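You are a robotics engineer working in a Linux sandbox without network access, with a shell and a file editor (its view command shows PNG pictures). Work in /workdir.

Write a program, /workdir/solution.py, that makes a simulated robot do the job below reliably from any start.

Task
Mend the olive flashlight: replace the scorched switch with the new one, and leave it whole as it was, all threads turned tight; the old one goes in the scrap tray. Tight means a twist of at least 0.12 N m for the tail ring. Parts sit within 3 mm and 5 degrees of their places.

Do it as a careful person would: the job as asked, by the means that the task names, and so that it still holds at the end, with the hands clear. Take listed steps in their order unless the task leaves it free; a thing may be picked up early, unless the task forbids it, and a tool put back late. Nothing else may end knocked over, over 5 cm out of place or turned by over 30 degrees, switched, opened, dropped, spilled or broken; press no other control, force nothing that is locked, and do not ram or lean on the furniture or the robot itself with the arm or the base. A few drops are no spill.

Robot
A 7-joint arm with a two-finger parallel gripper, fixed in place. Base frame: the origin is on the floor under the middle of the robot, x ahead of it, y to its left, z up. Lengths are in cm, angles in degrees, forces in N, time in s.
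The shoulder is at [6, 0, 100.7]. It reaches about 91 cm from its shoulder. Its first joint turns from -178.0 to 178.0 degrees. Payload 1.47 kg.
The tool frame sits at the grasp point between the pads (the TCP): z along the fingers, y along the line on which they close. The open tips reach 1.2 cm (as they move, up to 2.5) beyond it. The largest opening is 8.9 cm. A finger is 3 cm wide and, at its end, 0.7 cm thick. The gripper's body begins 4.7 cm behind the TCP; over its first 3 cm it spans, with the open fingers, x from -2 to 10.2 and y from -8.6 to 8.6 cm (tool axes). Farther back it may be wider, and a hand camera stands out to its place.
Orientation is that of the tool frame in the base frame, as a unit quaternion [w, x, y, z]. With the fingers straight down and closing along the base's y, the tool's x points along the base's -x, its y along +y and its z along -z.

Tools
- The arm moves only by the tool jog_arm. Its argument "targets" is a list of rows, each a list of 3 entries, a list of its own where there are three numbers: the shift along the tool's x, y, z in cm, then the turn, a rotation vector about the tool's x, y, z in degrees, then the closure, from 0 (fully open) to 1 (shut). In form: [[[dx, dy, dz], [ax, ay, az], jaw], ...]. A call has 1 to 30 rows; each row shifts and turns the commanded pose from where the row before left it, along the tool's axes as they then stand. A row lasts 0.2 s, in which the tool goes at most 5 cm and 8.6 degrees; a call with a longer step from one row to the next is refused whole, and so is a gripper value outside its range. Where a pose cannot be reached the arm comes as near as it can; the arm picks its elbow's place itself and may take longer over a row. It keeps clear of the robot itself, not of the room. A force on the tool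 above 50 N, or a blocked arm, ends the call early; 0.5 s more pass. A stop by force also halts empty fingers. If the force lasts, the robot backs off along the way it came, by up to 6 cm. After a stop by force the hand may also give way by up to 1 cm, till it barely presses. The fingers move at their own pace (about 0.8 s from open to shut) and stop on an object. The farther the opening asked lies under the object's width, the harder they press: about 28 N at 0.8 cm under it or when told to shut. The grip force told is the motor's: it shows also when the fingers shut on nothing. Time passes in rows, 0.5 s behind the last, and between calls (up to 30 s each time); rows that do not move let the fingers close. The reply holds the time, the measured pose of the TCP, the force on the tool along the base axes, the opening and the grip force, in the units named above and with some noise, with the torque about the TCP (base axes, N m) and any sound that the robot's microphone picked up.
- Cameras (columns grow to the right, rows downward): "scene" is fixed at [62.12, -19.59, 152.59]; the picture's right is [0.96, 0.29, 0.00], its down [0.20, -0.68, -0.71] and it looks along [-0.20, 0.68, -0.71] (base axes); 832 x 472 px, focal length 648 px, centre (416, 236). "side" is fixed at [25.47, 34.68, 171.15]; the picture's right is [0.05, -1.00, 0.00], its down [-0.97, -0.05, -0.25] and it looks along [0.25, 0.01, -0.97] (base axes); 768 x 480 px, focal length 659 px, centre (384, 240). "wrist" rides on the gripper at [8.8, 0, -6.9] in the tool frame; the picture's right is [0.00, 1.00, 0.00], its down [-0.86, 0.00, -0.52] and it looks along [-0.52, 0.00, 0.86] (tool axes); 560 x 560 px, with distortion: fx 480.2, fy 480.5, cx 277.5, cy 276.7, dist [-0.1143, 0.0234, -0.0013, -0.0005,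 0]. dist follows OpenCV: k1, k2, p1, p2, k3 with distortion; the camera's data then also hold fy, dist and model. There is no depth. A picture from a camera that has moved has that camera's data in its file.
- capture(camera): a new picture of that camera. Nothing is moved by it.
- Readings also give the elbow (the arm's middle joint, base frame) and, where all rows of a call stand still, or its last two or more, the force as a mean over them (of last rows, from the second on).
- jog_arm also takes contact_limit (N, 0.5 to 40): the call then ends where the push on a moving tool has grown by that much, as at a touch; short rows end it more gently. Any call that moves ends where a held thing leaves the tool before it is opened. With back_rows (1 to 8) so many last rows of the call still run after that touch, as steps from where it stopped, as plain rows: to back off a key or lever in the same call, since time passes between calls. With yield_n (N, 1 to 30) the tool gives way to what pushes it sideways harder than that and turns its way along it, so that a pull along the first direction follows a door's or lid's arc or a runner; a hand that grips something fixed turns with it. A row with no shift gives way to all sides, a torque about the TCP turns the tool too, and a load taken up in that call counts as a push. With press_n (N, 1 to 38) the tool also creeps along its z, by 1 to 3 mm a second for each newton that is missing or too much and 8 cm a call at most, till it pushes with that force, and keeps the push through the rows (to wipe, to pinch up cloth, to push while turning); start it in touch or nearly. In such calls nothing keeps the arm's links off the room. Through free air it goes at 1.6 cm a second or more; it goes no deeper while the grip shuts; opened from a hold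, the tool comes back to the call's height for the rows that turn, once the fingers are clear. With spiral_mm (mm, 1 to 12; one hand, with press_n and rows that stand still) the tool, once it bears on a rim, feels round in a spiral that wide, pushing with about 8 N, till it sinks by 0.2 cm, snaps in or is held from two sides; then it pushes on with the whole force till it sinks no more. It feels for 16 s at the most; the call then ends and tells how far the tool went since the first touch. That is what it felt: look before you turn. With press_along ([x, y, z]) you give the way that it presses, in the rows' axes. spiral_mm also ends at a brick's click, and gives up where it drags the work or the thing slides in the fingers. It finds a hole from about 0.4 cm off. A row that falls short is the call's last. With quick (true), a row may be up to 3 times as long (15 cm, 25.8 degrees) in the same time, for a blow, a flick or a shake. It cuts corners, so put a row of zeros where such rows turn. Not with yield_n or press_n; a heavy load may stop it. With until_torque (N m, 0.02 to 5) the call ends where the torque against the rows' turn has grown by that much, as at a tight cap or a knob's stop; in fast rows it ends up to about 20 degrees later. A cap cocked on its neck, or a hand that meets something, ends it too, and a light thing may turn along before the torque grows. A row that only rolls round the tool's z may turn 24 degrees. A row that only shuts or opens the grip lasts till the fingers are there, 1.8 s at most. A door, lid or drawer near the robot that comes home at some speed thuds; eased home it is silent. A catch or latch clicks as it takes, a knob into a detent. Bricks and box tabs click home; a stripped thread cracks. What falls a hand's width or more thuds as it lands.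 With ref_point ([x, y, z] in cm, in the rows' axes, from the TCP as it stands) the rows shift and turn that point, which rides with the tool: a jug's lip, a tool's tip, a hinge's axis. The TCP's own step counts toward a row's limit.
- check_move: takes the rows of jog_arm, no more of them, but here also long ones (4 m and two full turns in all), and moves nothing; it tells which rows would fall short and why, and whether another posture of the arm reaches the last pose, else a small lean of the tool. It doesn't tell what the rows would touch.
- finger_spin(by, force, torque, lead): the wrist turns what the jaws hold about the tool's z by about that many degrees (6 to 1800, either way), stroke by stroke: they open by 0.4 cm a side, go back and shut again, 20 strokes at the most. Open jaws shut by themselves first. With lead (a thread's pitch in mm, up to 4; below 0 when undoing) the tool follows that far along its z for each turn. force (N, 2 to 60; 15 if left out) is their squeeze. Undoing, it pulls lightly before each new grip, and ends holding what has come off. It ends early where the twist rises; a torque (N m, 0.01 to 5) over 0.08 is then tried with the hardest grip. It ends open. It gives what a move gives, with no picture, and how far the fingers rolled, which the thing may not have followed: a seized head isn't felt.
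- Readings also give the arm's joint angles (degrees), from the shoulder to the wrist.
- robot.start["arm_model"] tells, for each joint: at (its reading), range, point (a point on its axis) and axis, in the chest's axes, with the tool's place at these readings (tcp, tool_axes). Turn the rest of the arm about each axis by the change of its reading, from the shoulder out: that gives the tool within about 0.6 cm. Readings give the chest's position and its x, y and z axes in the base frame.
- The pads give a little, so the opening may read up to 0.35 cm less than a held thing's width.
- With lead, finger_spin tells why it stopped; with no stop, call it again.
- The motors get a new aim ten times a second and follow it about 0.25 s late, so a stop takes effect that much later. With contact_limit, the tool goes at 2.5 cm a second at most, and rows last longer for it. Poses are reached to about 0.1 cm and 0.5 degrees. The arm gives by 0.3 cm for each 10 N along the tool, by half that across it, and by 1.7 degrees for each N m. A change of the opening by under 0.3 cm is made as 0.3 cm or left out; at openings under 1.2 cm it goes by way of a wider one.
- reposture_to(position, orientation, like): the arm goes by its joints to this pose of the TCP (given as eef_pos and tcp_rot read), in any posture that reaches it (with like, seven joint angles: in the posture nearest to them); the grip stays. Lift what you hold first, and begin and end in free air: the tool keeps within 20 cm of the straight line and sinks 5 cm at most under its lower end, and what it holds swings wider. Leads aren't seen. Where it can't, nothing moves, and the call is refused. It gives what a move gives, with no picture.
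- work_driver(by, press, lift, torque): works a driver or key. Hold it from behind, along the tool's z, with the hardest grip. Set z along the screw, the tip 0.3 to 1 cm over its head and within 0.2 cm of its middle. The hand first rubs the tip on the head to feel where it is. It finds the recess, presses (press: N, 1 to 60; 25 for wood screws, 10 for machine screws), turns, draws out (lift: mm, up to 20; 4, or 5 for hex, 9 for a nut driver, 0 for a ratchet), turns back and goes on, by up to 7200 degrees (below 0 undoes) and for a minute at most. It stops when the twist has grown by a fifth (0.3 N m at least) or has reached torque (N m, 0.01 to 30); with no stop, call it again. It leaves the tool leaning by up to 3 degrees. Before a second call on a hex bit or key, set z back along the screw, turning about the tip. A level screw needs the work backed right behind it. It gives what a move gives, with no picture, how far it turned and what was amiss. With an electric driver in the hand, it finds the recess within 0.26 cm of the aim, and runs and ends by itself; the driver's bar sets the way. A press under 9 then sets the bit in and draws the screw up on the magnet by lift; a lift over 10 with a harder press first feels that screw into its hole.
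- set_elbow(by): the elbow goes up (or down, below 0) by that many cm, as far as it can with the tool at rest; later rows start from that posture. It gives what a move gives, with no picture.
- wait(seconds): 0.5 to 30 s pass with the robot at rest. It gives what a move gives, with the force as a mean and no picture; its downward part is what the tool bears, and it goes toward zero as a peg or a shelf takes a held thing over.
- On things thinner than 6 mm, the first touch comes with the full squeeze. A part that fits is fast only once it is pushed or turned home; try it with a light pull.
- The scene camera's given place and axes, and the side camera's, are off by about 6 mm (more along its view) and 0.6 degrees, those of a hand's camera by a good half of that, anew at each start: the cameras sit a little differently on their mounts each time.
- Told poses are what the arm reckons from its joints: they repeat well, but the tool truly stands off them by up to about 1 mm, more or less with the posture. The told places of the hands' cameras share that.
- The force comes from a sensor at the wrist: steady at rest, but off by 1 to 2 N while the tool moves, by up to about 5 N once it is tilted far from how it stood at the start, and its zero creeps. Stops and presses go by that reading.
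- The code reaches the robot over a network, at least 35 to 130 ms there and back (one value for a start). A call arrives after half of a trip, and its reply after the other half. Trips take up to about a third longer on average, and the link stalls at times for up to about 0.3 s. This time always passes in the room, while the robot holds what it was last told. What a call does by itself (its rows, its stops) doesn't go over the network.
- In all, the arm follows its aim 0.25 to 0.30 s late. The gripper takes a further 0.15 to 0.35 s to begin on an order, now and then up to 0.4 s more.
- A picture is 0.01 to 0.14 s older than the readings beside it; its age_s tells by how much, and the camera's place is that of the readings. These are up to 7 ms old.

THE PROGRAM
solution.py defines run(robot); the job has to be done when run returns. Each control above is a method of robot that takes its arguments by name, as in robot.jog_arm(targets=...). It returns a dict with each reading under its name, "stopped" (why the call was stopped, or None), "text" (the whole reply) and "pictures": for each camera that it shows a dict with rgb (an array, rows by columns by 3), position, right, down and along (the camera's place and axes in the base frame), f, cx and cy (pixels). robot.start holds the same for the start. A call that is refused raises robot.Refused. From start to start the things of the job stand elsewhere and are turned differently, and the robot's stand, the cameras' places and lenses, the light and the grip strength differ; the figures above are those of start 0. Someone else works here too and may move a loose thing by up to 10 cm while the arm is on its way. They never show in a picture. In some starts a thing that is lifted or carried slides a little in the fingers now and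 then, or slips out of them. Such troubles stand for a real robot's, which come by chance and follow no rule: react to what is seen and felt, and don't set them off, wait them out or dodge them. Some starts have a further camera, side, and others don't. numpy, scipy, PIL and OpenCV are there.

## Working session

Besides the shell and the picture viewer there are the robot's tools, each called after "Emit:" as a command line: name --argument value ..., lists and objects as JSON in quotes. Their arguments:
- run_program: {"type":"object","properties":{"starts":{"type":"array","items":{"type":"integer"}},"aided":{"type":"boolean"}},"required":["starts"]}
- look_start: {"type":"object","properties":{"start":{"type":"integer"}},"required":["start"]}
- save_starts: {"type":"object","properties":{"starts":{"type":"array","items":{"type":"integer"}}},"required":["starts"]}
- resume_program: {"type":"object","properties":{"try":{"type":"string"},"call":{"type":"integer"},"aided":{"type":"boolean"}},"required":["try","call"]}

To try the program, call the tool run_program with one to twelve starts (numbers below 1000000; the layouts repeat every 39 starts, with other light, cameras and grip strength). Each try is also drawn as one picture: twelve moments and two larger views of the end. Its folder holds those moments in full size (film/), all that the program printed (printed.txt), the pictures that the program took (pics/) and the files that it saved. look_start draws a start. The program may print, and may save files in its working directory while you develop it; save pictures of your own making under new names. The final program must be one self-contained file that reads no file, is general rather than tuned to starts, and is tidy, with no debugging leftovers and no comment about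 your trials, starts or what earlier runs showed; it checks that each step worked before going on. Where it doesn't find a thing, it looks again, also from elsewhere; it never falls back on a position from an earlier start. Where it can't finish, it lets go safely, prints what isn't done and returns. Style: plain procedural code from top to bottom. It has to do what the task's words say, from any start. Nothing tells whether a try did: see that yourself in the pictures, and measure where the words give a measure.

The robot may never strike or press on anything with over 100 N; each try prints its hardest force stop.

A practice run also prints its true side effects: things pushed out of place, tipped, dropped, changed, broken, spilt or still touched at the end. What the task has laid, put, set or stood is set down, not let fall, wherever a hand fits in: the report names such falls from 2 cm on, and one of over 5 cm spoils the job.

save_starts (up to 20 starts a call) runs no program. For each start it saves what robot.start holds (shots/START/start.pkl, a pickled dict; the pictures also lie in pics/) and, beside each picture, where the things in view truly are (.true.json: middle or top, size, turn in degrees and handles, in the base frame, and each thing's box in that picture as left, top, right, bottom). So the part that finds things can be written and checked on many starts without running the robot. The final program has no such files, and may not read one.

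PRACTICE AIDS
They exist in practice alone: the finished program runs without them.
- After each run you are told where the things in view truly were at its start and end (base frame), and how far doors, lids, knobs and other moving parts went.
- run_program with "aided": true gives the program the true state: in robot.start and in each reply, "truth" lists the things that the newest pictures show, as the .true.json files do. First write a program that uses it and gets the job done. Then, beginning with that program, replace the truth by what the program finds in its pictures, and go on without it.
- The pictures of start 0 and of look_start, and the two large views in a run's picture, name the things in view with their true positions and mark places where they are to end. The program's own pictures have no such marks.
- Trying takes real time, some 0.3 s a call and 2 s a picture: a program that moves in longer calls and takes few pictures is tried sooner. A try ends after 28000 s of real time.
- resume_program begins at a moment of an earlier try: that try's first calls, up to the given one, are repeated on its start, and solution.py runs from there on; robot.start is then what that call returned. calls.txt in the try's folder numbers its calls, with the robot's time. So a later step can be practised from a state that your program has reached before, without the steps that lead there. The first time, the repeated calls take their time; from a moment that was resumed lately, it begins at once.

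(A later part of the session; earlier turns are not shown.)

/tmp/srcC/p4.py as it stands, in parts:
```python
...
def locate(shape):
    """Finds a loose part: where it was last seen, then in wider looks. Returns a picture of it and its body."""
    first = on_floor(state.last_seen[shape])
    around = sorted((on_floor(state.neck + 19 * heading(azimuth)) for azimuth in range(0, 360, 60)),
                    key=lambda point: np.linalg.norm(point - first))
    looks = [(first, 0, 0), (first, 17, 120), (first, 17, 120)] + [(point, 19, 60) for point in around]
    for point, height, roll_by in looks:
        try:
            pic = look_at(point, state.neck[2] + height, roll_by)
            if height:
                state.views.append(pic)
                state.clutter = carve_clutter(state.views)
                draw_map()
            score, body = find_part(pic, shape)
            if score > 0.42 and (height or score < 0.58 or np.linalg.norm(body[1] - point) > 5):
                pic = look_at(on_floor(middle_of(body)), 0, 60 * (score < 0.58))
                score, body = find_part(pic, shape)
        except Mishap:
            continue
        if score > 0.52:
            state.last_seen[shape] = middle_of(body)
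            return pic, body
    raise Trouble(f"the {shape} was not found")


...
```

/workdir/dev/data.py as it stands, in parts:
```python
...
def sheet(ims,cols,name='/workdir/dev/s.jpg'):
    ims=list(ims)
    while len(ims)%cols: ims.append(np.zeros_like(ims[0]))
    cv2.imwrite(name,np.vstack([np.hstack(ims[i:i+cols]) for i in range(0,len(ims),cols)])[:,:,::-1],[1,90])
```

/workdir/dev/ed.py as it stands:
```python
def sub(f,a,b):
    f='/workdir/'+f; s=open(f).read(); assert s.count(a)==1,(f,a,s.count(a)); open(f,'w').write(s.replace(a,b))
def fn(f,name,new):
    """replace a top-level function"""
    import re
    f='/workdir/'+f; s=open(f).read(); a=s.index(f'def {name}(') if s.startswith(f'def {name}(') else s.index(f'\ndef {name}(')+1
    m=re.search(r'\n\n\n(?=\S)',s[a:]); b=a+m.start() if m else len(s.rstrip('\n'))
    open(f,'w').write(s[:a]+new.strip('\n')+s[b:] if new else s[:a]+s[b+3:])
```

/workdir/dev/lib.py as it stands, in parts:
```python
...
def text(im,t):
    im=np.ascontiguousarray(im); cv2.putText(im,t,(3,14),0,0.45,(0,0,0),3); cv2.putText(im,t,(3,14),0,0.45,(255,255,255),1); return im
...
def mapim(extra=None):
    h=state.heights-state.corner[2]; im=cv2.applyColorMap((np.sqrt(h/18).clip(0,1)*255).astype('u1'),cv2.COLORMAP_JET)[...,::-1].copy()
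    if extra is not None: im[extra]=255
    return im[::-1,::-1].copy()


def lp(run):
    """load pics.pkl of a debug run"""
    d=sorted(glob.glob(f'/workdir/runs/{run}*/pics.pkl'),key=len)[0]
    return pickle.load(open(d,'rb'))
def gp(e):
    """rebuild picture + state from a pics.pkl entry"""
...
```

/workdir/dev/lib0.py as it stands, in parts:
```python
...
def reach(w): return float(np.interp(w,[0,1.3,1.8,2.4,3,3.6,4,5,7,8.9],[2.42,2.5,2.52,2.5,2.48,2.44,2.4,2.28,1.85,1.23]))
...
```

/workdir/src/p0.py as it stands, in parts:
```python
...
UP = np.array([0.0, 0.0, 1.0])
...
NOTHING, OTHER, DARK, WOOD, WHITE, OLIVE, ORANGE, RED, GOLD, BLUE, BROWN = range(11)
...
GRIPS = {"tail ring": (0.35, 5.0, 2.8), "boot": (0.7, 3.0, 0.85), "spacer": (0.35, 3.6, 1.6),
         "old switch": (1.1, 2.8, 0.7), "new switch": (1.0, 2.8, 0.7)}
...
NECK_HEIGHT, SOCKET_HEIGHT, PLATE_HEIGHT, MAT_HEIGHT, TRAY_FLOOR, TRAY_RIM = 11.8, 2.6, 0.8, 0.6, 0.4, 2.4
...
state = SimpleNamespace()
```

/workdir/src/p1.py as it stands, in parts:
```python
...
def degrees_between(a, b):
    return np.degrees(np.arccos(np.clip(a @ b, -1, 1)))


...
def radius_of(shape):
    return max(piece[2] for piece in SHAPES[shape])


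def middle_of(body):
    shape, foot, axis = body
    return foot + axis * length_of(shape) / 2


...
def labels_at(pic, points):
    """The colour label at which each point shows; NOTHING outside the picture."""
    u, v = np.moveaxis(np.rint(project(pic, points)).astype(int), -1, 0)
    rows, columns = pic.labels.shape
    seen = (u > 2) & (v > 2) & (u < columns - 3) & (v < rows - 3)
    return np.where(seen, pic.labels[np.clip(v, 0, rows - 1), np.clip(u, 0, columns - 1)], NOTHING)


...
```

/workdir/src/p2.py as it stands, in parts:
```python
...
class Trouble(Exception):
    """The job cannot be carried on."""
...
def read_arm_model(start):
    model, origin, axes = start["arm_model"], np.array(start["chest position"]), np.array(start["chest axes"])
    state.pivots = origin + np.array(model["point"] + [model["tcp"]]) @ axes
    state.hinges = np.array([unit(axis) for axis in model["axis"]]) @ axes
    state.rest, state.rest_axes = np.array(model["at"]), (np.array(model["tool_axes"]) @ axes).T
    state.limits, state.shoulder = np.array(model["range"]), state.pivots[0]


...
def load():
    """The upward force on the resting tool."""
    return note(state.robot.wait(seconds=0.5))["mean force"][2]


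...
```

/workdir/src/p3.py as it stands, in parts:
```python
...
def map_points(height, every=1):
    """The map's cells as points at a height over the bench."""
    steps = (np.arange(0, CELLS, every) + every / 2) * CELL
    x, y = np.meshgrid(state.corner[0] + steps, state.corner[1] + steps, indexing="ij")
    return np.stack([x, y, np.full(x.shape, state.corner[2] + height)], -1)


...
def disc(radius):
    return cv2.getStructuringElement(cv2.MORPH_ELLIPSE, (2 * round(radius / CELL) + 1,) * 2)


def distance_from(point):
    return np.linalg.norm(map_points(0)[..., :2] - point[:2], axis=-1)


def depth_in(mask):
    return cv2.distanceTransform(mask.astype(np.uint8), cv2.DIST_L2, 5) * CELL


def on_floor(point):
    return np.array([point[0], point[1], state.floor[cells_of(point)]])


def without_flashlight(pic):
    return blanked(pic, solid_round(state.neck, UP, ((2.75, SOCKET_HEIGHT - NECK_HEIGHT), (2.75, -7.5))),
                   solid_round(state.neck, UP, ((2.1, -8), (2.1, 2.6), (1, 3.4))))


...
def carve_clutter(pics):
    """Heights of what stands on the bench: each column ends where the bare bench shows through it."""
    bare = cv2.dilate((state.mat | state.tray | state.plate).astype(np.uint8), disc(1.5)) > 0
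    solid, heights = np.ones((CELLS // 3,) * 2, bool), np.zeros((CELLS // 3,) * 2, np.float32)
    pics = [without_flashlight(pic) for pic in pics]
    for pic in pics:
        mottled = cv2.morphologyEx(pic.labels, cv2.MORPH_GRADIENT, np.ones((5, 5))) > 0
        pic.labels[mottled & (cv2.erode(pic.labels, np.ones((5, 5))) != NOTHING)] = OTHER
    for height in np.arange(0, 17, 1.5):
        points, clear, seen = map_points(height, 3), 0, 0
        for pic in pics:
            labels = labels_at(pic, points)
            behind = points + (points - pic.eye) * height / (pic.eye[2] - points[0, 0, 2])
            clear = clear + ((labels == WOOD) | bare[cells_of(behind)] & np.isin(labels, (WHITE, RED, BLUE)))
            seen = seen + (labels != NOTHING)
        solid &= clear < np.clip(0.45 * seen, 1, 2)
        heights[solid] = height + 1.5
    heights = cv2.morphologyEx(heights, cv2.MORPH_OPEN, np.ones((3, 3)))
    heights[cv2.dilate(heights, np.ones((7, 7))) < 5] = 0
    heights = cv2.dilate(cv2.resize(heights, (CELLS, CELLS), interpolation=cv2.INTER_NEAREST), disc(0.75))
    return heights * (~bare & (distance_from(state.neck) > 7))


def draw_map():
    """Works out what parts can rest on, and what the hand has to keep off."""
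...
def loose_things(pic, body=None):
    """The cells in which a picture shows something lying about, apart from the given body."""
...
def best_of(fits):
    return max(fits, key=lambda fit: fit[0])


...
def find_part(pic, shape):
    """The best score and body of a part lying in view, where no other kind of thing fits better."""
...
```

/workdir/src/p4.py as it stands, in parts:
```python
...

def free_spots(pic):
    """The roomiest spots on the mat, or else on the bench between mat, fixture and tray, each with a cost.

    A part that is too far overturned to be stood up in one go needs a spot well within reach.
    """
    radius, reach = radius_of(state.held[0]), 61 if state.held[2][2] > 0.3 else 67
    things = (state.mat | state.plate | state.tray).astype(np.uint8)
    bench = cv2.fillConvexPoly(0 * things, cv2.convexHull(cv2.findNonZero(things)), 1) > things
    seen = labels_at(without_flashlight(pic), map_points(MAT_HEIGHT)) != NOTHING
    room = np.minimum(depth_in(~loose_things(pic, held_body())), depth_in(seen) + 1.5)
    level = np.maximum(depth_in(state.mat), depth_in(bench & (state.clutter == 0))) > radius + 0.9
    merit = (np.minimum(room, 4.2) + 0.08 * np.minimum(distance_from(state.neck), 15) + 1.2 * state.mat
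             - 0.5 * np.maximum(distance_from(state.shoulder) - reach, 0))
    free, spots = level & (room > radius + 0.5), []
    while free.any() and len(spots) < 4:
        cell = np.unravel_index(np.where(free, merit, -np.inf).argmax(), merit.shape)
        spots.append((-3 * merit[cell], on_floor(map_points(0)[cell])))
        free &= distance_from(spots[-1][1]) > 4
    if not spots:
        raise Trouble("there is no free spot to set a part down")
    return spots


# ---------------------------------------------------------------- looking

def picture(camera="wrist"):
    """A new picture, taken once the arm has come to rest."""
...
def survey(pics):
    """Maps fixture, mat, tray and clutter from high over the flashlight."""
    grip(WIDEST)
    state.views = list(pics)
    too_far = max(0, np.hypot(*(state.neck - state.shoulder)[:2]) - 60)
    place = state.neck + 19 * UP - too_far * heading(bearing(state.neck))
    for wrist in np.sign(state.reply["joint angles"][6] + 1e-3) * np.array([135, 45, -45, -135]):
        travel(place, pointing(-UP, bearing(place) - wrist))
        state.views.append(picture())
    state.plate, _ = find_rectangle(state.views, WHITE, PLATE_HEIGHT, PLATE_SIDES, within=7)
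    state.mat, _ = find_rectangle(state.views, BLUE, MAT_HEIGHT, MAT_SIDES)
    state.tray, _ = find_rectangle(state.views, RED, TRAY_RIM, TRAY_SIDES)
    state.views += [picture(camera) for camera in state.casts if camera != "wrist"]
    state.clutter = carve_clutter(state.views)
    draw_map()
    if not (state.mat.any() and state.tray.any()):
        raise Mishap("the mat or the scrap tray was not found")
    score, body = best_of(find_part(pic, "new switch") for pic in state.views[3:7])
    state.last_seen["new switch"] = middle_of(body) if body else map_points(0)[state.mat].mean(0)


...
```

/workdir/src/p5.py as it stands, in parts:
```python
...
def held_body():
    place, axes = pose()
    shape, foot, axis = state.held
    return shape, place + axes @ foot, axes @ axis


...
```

View /workdir/dev/s.jpg

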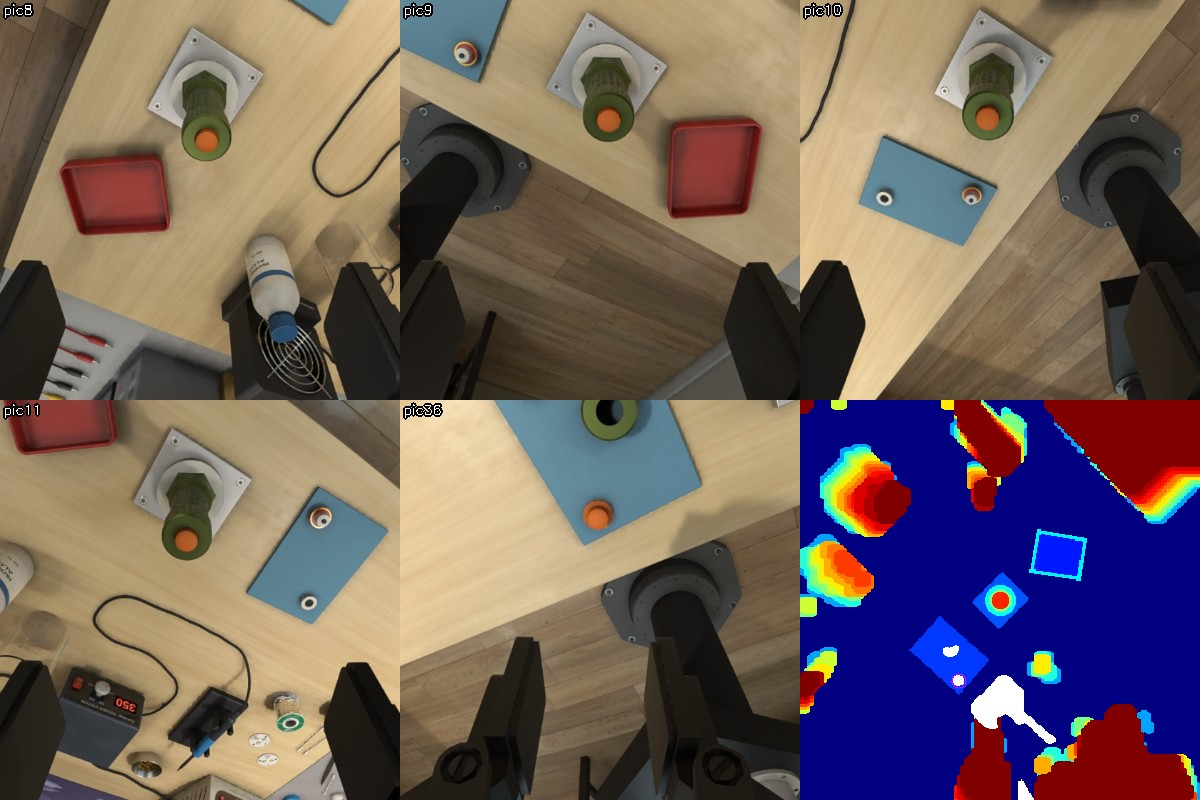

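```bash
cd /workdir && cat > /tmp/e.py <<'EOF'
import sys; sys.path.insert(0,'/workdir/dev')
from ed import *
sub('src/p3.py','''def on_floor(point):''','''def hull_of(mask):
    cells = mask.astype(np.uint8)
    return cv2.fillConvexPoly(cells, cv2.convexHull(cv2.findNonZero(cells)), 1) > 0


def on_floor(point):''')
sub('src/p3.py','''    """Heights of what stands on the bench: each column ends where the bare bench shows through it."""''',
'''    """Heights of what stands on the bench: each column ends where the bare bench shows through it.

    The gap between the work and the robot is left out, since what shows there is the robot's own stand.
    """''')
sub('src/p3.py','''    return heights * (~bare & (distance_from(state.neck) > 7))''','''    work = bare | (distance_from(state.neck) < 7)
    gap = hull_of(work | (distance_from(state.shoulder) < 38)) & ~hull_of(work)
    return heights * ~(work | gap)''')
fn('src/p4.py','free_spots','''
def free_spots(pic):
    """The roomiest spots on the mat, or else on the bench between mat, fixture and tray, each with a cost.

    A part that had to be taken askew should not go back to where it lay, and one that is too far
    overturned to be stood up in one go needs a spot well within reach.
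    """
    shape, _, axis = state.held
    things = state.mat | state.plate | state.tray
    bench = hull_of(things) & ~things & (state.clutter == 0)
    seen = labels_at(without_flashlight(pic), map_points(MAT_HEIGHT)) != NOTHING
    room = np.minimum(depth_in(~loose_things(pic, held_body())), depth_in(seen) + 1.5)
    merit = np.minimum(room, 4.2) + 0.08 * np.minimum(distance_from(state.neck), 15) + 1.2 * state.mat
    merit -= 0.5 * np.maximum(distance_from(state.shoulder) - (61 if axis[2] > 0.3 else 67), 0)
    if degrees_between(axis, -UP) > 3:
        merit -= 2 * (distance_from(state.last_seen[shape]) < 4)
    free = (np.maximum(depth_in(state.mat), depth_in(bench)) > radius_of(shape) + 0.9) & (room > radius_of(shape) + 0.5)
    spots = []
    while free.any() and len(spots) < 4:
        cell = np.unravel_index(np.where(free, merit, -np.inf).argmax(), merit.shape)
        spots.append((-3 * merit[cell], on_floor(map_points(0)[cell])))
        free &= distance_from(spots[-1][1]) > 4
    if not spots:
        raise Trouble("there is no free spot to set a part down")
    return spots
''')
EOF
python3 /tmp/e.py; sh dev/mk.sh d; awk 'length>120{print FILENAME":"FNR": "length}' src/p*.py; grep -n "last_seen" src/*.py
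cat > /tmp/t.py <<'EOF'
exec(open('/workdir/dev/lib.py').read())
ims=[]
for r in ['029_start213','029_start222','028_start210','028_start203','028_start200','029_start218','029_start214','028_start205']:
    E=lp(r); n=int(r.split('start')[1]); s0=pickle.load(open(f'/workdir/shots/{n%39}/start.pkl','rb')); read_arm_model(s0)
    k=[i for i,e in enumerate(E[:20]) if e['cam']=='scene'][-1]
    V=[gp(e) for e in E[k-7:k+2] if e['cam']!='wrist' or e['pose'][0][2]>104]; gp(E[k+3]); m0=mapim()
    old=state.clutter.copy(); state.clutter=carve_clutter(V); draw_map()
    work=cv2.dilate((state.mat | state.tray | state.plate).astype(np.uint8), disc(1.5)) > 0
    m=mapim(); g=hull_of(work | (distance_from(state.shoulder) < 38))[::-1,::-1].astype('u1'); m[cv2.morphologyEx(g,cv2.MORPH_GRADIENT,np.ones((2,2)))>0]=255
    ims+=[text(cv2.resize(m0,(290,290)),r),cv2.resize(m,(290,290))]
sheet(ims,4)
EOF
python3 /tmp/t.py
```

```text
1377 solution.py
src/p2.py:16:        state.held, state.last_seen[shape] = None, pose()[0]
src/p4.py:121:        merit -= 2 * (distance_from(state.last_seen[shape]) < 4)
src/p4.py:248:    state.last_seen["new switch"] = middle_of(body) if body else map_points(0)[state.mat].mean(0)
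src/p4.py:267:    first = on_floor(state.last_seen.get(shape, state.neck))
src/p4.py:286:            state.last_seen[shape] = middle_of(body)
src/p5.py:20:    state.last_seen[shape], state.held = foot, None
src/p5.py:40:    state.last_seen[shape] = middle_of(body)
src/p5.py:267:    state.last_seen, state.tried, state.mount = {}, [], np.zeros(6)
```

View /workdir/dev/s.jpg

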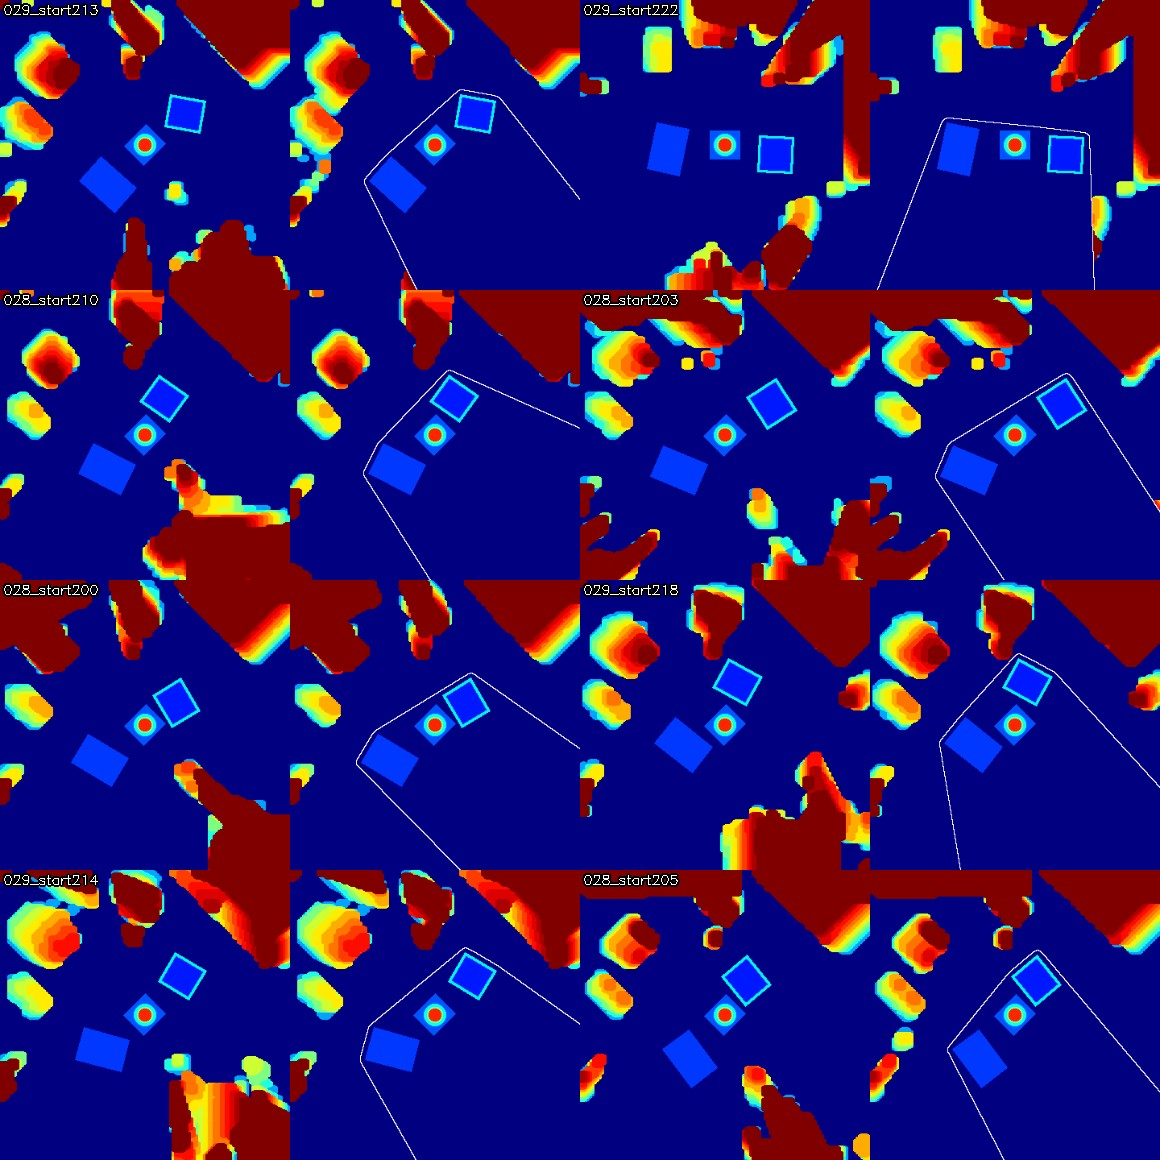

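```bash
cd /workdir && cat > /tmp/e.py <<'EOF'
import sys; sys.path.insert(0,'/workdir/dev')
from ed import *
sub('src/p4.py','''    state.last_seen["new switch"] = middle_of(body) if body else map_points(0)[state.mat].mean(0)''','''    state.last_seen = dict.fromkeys(GRIPS, state.neck)
    state.last_seen["new switch"] = middle_of(body) if body else map_points(0)[state.mat].mean(0)''')
sub('src/p4.py','    score, body = best_of(find_part(pic, "new switch")','    _, body = best_of(find_part(pic, "new switch")')
sub('src/p4.py','on_floor(state.last_seen.get(shape, state.neck))','on_floor(state.last_seen[shape])')
sub('src/p5.py','state.last_seen, state.tried, state.mount = {}, [], np.zeros(6)','state.tried, state.mount = [], np.zeros(6)')
EOF
python3 /tmp/e.py; sh dev/mk.sh d; awk '/> locate new switch/{f=1} f{print} /> put_in neck/{exit}' runs/029_start218/log.txt | cut -c1-200 | head -32;  awk '/> put_in new/{f=1} f{print;n++} n>14{exit}' runs/029_start219/log.txt | cut -c1-200; awk '/> put_in new/{f=1} f{print;n++} n>14{exit}' runs/028_start210/log.txt | cut -c1-200
```

```text
1378 solution.py
  > locate new switch t 250.5 call 181
   cheapest list 2.80 = ([63.61 27.57 96.45],z[ 0.  0. -1.]y[0.64 0.77 0.  ])
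   pic28 wrist [63.61 27.61 96.46] op 2.76
   find_part pic28 new switch = (0.82,(new switch,[63.74 27.49 76.15],[-0.01  0.    1.  ]))
  > take pic28 (new switch,[63.74 27.49 76.15],[-0.01  0.    1.  ]) t 253.3 call 184
   steadied pic28 (new switch,[63.74 27.49 76.15],[-0.01  0.    1.  ]) False = (new switch,[63.73 27.49 76.15],[-0.  0.  1.])
   cheapest list 2.80 arr = ([63.73 27.49 79.66],z[ 0. -0. -1.]y[0.71 0.71 0.  ],0)
   pic29 wrist [63.74 27.53 83.67] op 2.76
   judged take (0.72,(new switch,[63.71 27.5  76.14],[-0.   -0.01  1.  ]))
   steadied pic29 (new switch,[63.71 27.5  76.14],[-0.   -0.01  1.  ]) False = (new switch,[63.7  27.5  76.15],[ 0. -0.  1.])
   settle [63.7  27.5  82.26] z[-0.  0. -1.]y[0.71 0.71 0.  ] = True at [63.68 27.51 82.27] [-0.1, -0.1, 0.3]
   settle [63.7  27.5  79.66] z[-0.  0. -1.]y[0.71 0.71 0.  ] = True at [63.7  27.49 79.67] [-0.2, -0.1, 0.5]
 PRINT the fingers missed the new switch
 > free_hand t 266.3 call 193
 > put_together t 273.0 call 197
  pic30 wrist [54.8  20.78 96.45] op 3.56
  judged in_seat (0.59,(neck,[54.81 20.8  87.95],[ 0.02 -0.02  1.  ]))
  top_of_stack (new switch,spacer,boot,tail ring) = (pic30,(neck,[54.81 20.8  87.95],[ 0.02 -0.02  1.  ]))
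  > locate new switch t 275.5 call 200
   cheapest list 3.60 = ([63.73 27.49 96.45],z[ 0.  0. -1.]y[0. 1. 0.])
   pic31 wrist [63.72 27.48 96.44] op 3.56
   find_part pic31 new switch = (0.78,(new switch,[57.13 29.97 76.28],[ 0.1  -0.53  0.84]))
   cheapest list 3.60 = ([57.23 29.43 96.45],z[ 0.  0. -1.]y[0. 1. 0.])
   pic32 wrist [57.25 29.48 96.43] op 3.56
   find_part pic32 new switch = (0.76,(new switch,[57.04 30.01 76.28],[ 0.17 -0.5   0.85]))
  > take pic32 (new switch,[57.04 30.01 76.28],[ 0.17 -0.5   0.85]) t 283.9 call 206
   steadied pic32 (new switch,[57.04 30.01 76.28],[ 0.17 -0.5   0.85]) False = (new switch,[57.04 30.01 76.28],[ 0.17 -0.5   0.85])
   cheapest list 2.50 arr = ([57.34 29.18 78.99],z[ 0.05 -0.13 -0.99]y[ 0.94  0.33 -0.  ],-40)
   pic33 wrist [57.09 29.64 82.9 ] op 3.56
   judged take (0.61,(new switch,[57.04 30.   76.28],[ 0.15 -0.52  0.84]))
   steadied pic33 (new switch,[57.04 30.   76.28],[ 0.15 -0.52  0.84]) False = (new switch,[57.04 30.   76.28],[ 0.15 -0.52  0.84])
   settle [57.08 29.44 81.63] z[ 0.07 -0.12 -0.99]y[0.95 0.31 0.03] = True at [57.15 29.43 81.65] [0.1, 0.2, 0.3]
  > put_in new switch t 323.6 call 227
   pic34 wrist [51.32 38.55 96.36] op 2.24
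   fit put_in ((new switch,[51.36 38.41 87.92],[0. 0. 1.]),0.72,[])
   foot_in_hand pic34 = [-0.02  0.02  2.86]
   settle [51.36 38.43 93.66] z[ 0.  0. -1.]y[ 0.7  -0.72  0.  ] = True at [51.37 38.47 93.63] [0.0, -0.4, 0.3]
   feel [51.36 38.43 92.69] 2.50 = False at [51.34 38.46 92.82] [-0.2, -0.2, 0.7]
   feel [51.36 38.43 92.19] 2.50 = True at [51.36 38.41 92.37] [-0.1, -0.2, 0.6]
   pic35 wrist [51.37 38.4  96.41] op 2.24
   fit put_in ((new switch,[51.37 38.41 87.92],[-0.  0.  1.]),0.73,[])
   foot_in_hand pic35 = [-0.02  0.    2.86]
   settle [51.38 38.42 93.66] z[ 0.  0. -1.]y[ 0.7  -0.72 -0.  ] = True at [51.3  38.44 93.68] [-0.3, -0.3, 0.3]
   feel [51.38 38.42 92.69] 2.50 = False at [51.42 38.32 92.71] [-0.3, -0.3, 0.6]
   feel [51.38 38.42 92.19] 2.50 = False at [51.38 38.47 92.17] [-0.3, -0.2, 0.8]
   feel [51.38 38.42 91.09] 2.50 = True at [51.38 38.46 91.51] [-0.4, -0.2, 1.2]
  > release t 351.7 call 246
  > put_in new switch t 324.7 call 230
   pic34 wrist [40.45 35.13 96.36] op 2.32
   fit put_in ((new switch,[40.53 34.97 87.91],[-0.  0.  1.]),0.75,[])
   foot_in_hand pic34 = [-0.06  0.01  2.8 ]
   settle [40.57 35.01 93.59] z[ 0.  0. -1.]y[ 0.5  -0.86  0.  ] = True at [40.56 35.03 93.62] [-0.3, -0.1, -0.2]
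   feel [40.57 35.01 92.62] 2.50 = False at [40.56 35.01 92.59] [-0.6, 0.0, 0.1]
   feel [40.57 35.01 92.12] 2.50 = True at [40.56 35.05 92.29] [-0.3, 0.0, -0.2]
   pic35 wrist [40.54 35.01 96.46] op 2.32
   fit put_in ((new switch,[40.54 35.   87.91],[-0.  0.  1.]),0.76,[])
   foot_in_hand pic35 = [-0.03 -0.    2.8 ]
   settle [40.57 35.02 93.59] z[ 0.  0. -1.]y[ 0.51 -0.86  0.  ] = True at [40.56 35.   93.68] [-0.5, -0.4, -0.3]
   feel [40.57 35.02 92.62] 2.50 = False at [40.6  35.02 92.52] [-0.3, -0.3, 0.2]
   feel [40.57 35.02 92.12] 2.50 = False at [40.57 35.02 92.08] [-0.6, -0.3, -0.3]
   feel [40.57 35.02 91.02] 2.50 = True at [40.61 35.02 91.47] [-0.6, -0.3, 0.3]
  > release t 352.4 call 250
```

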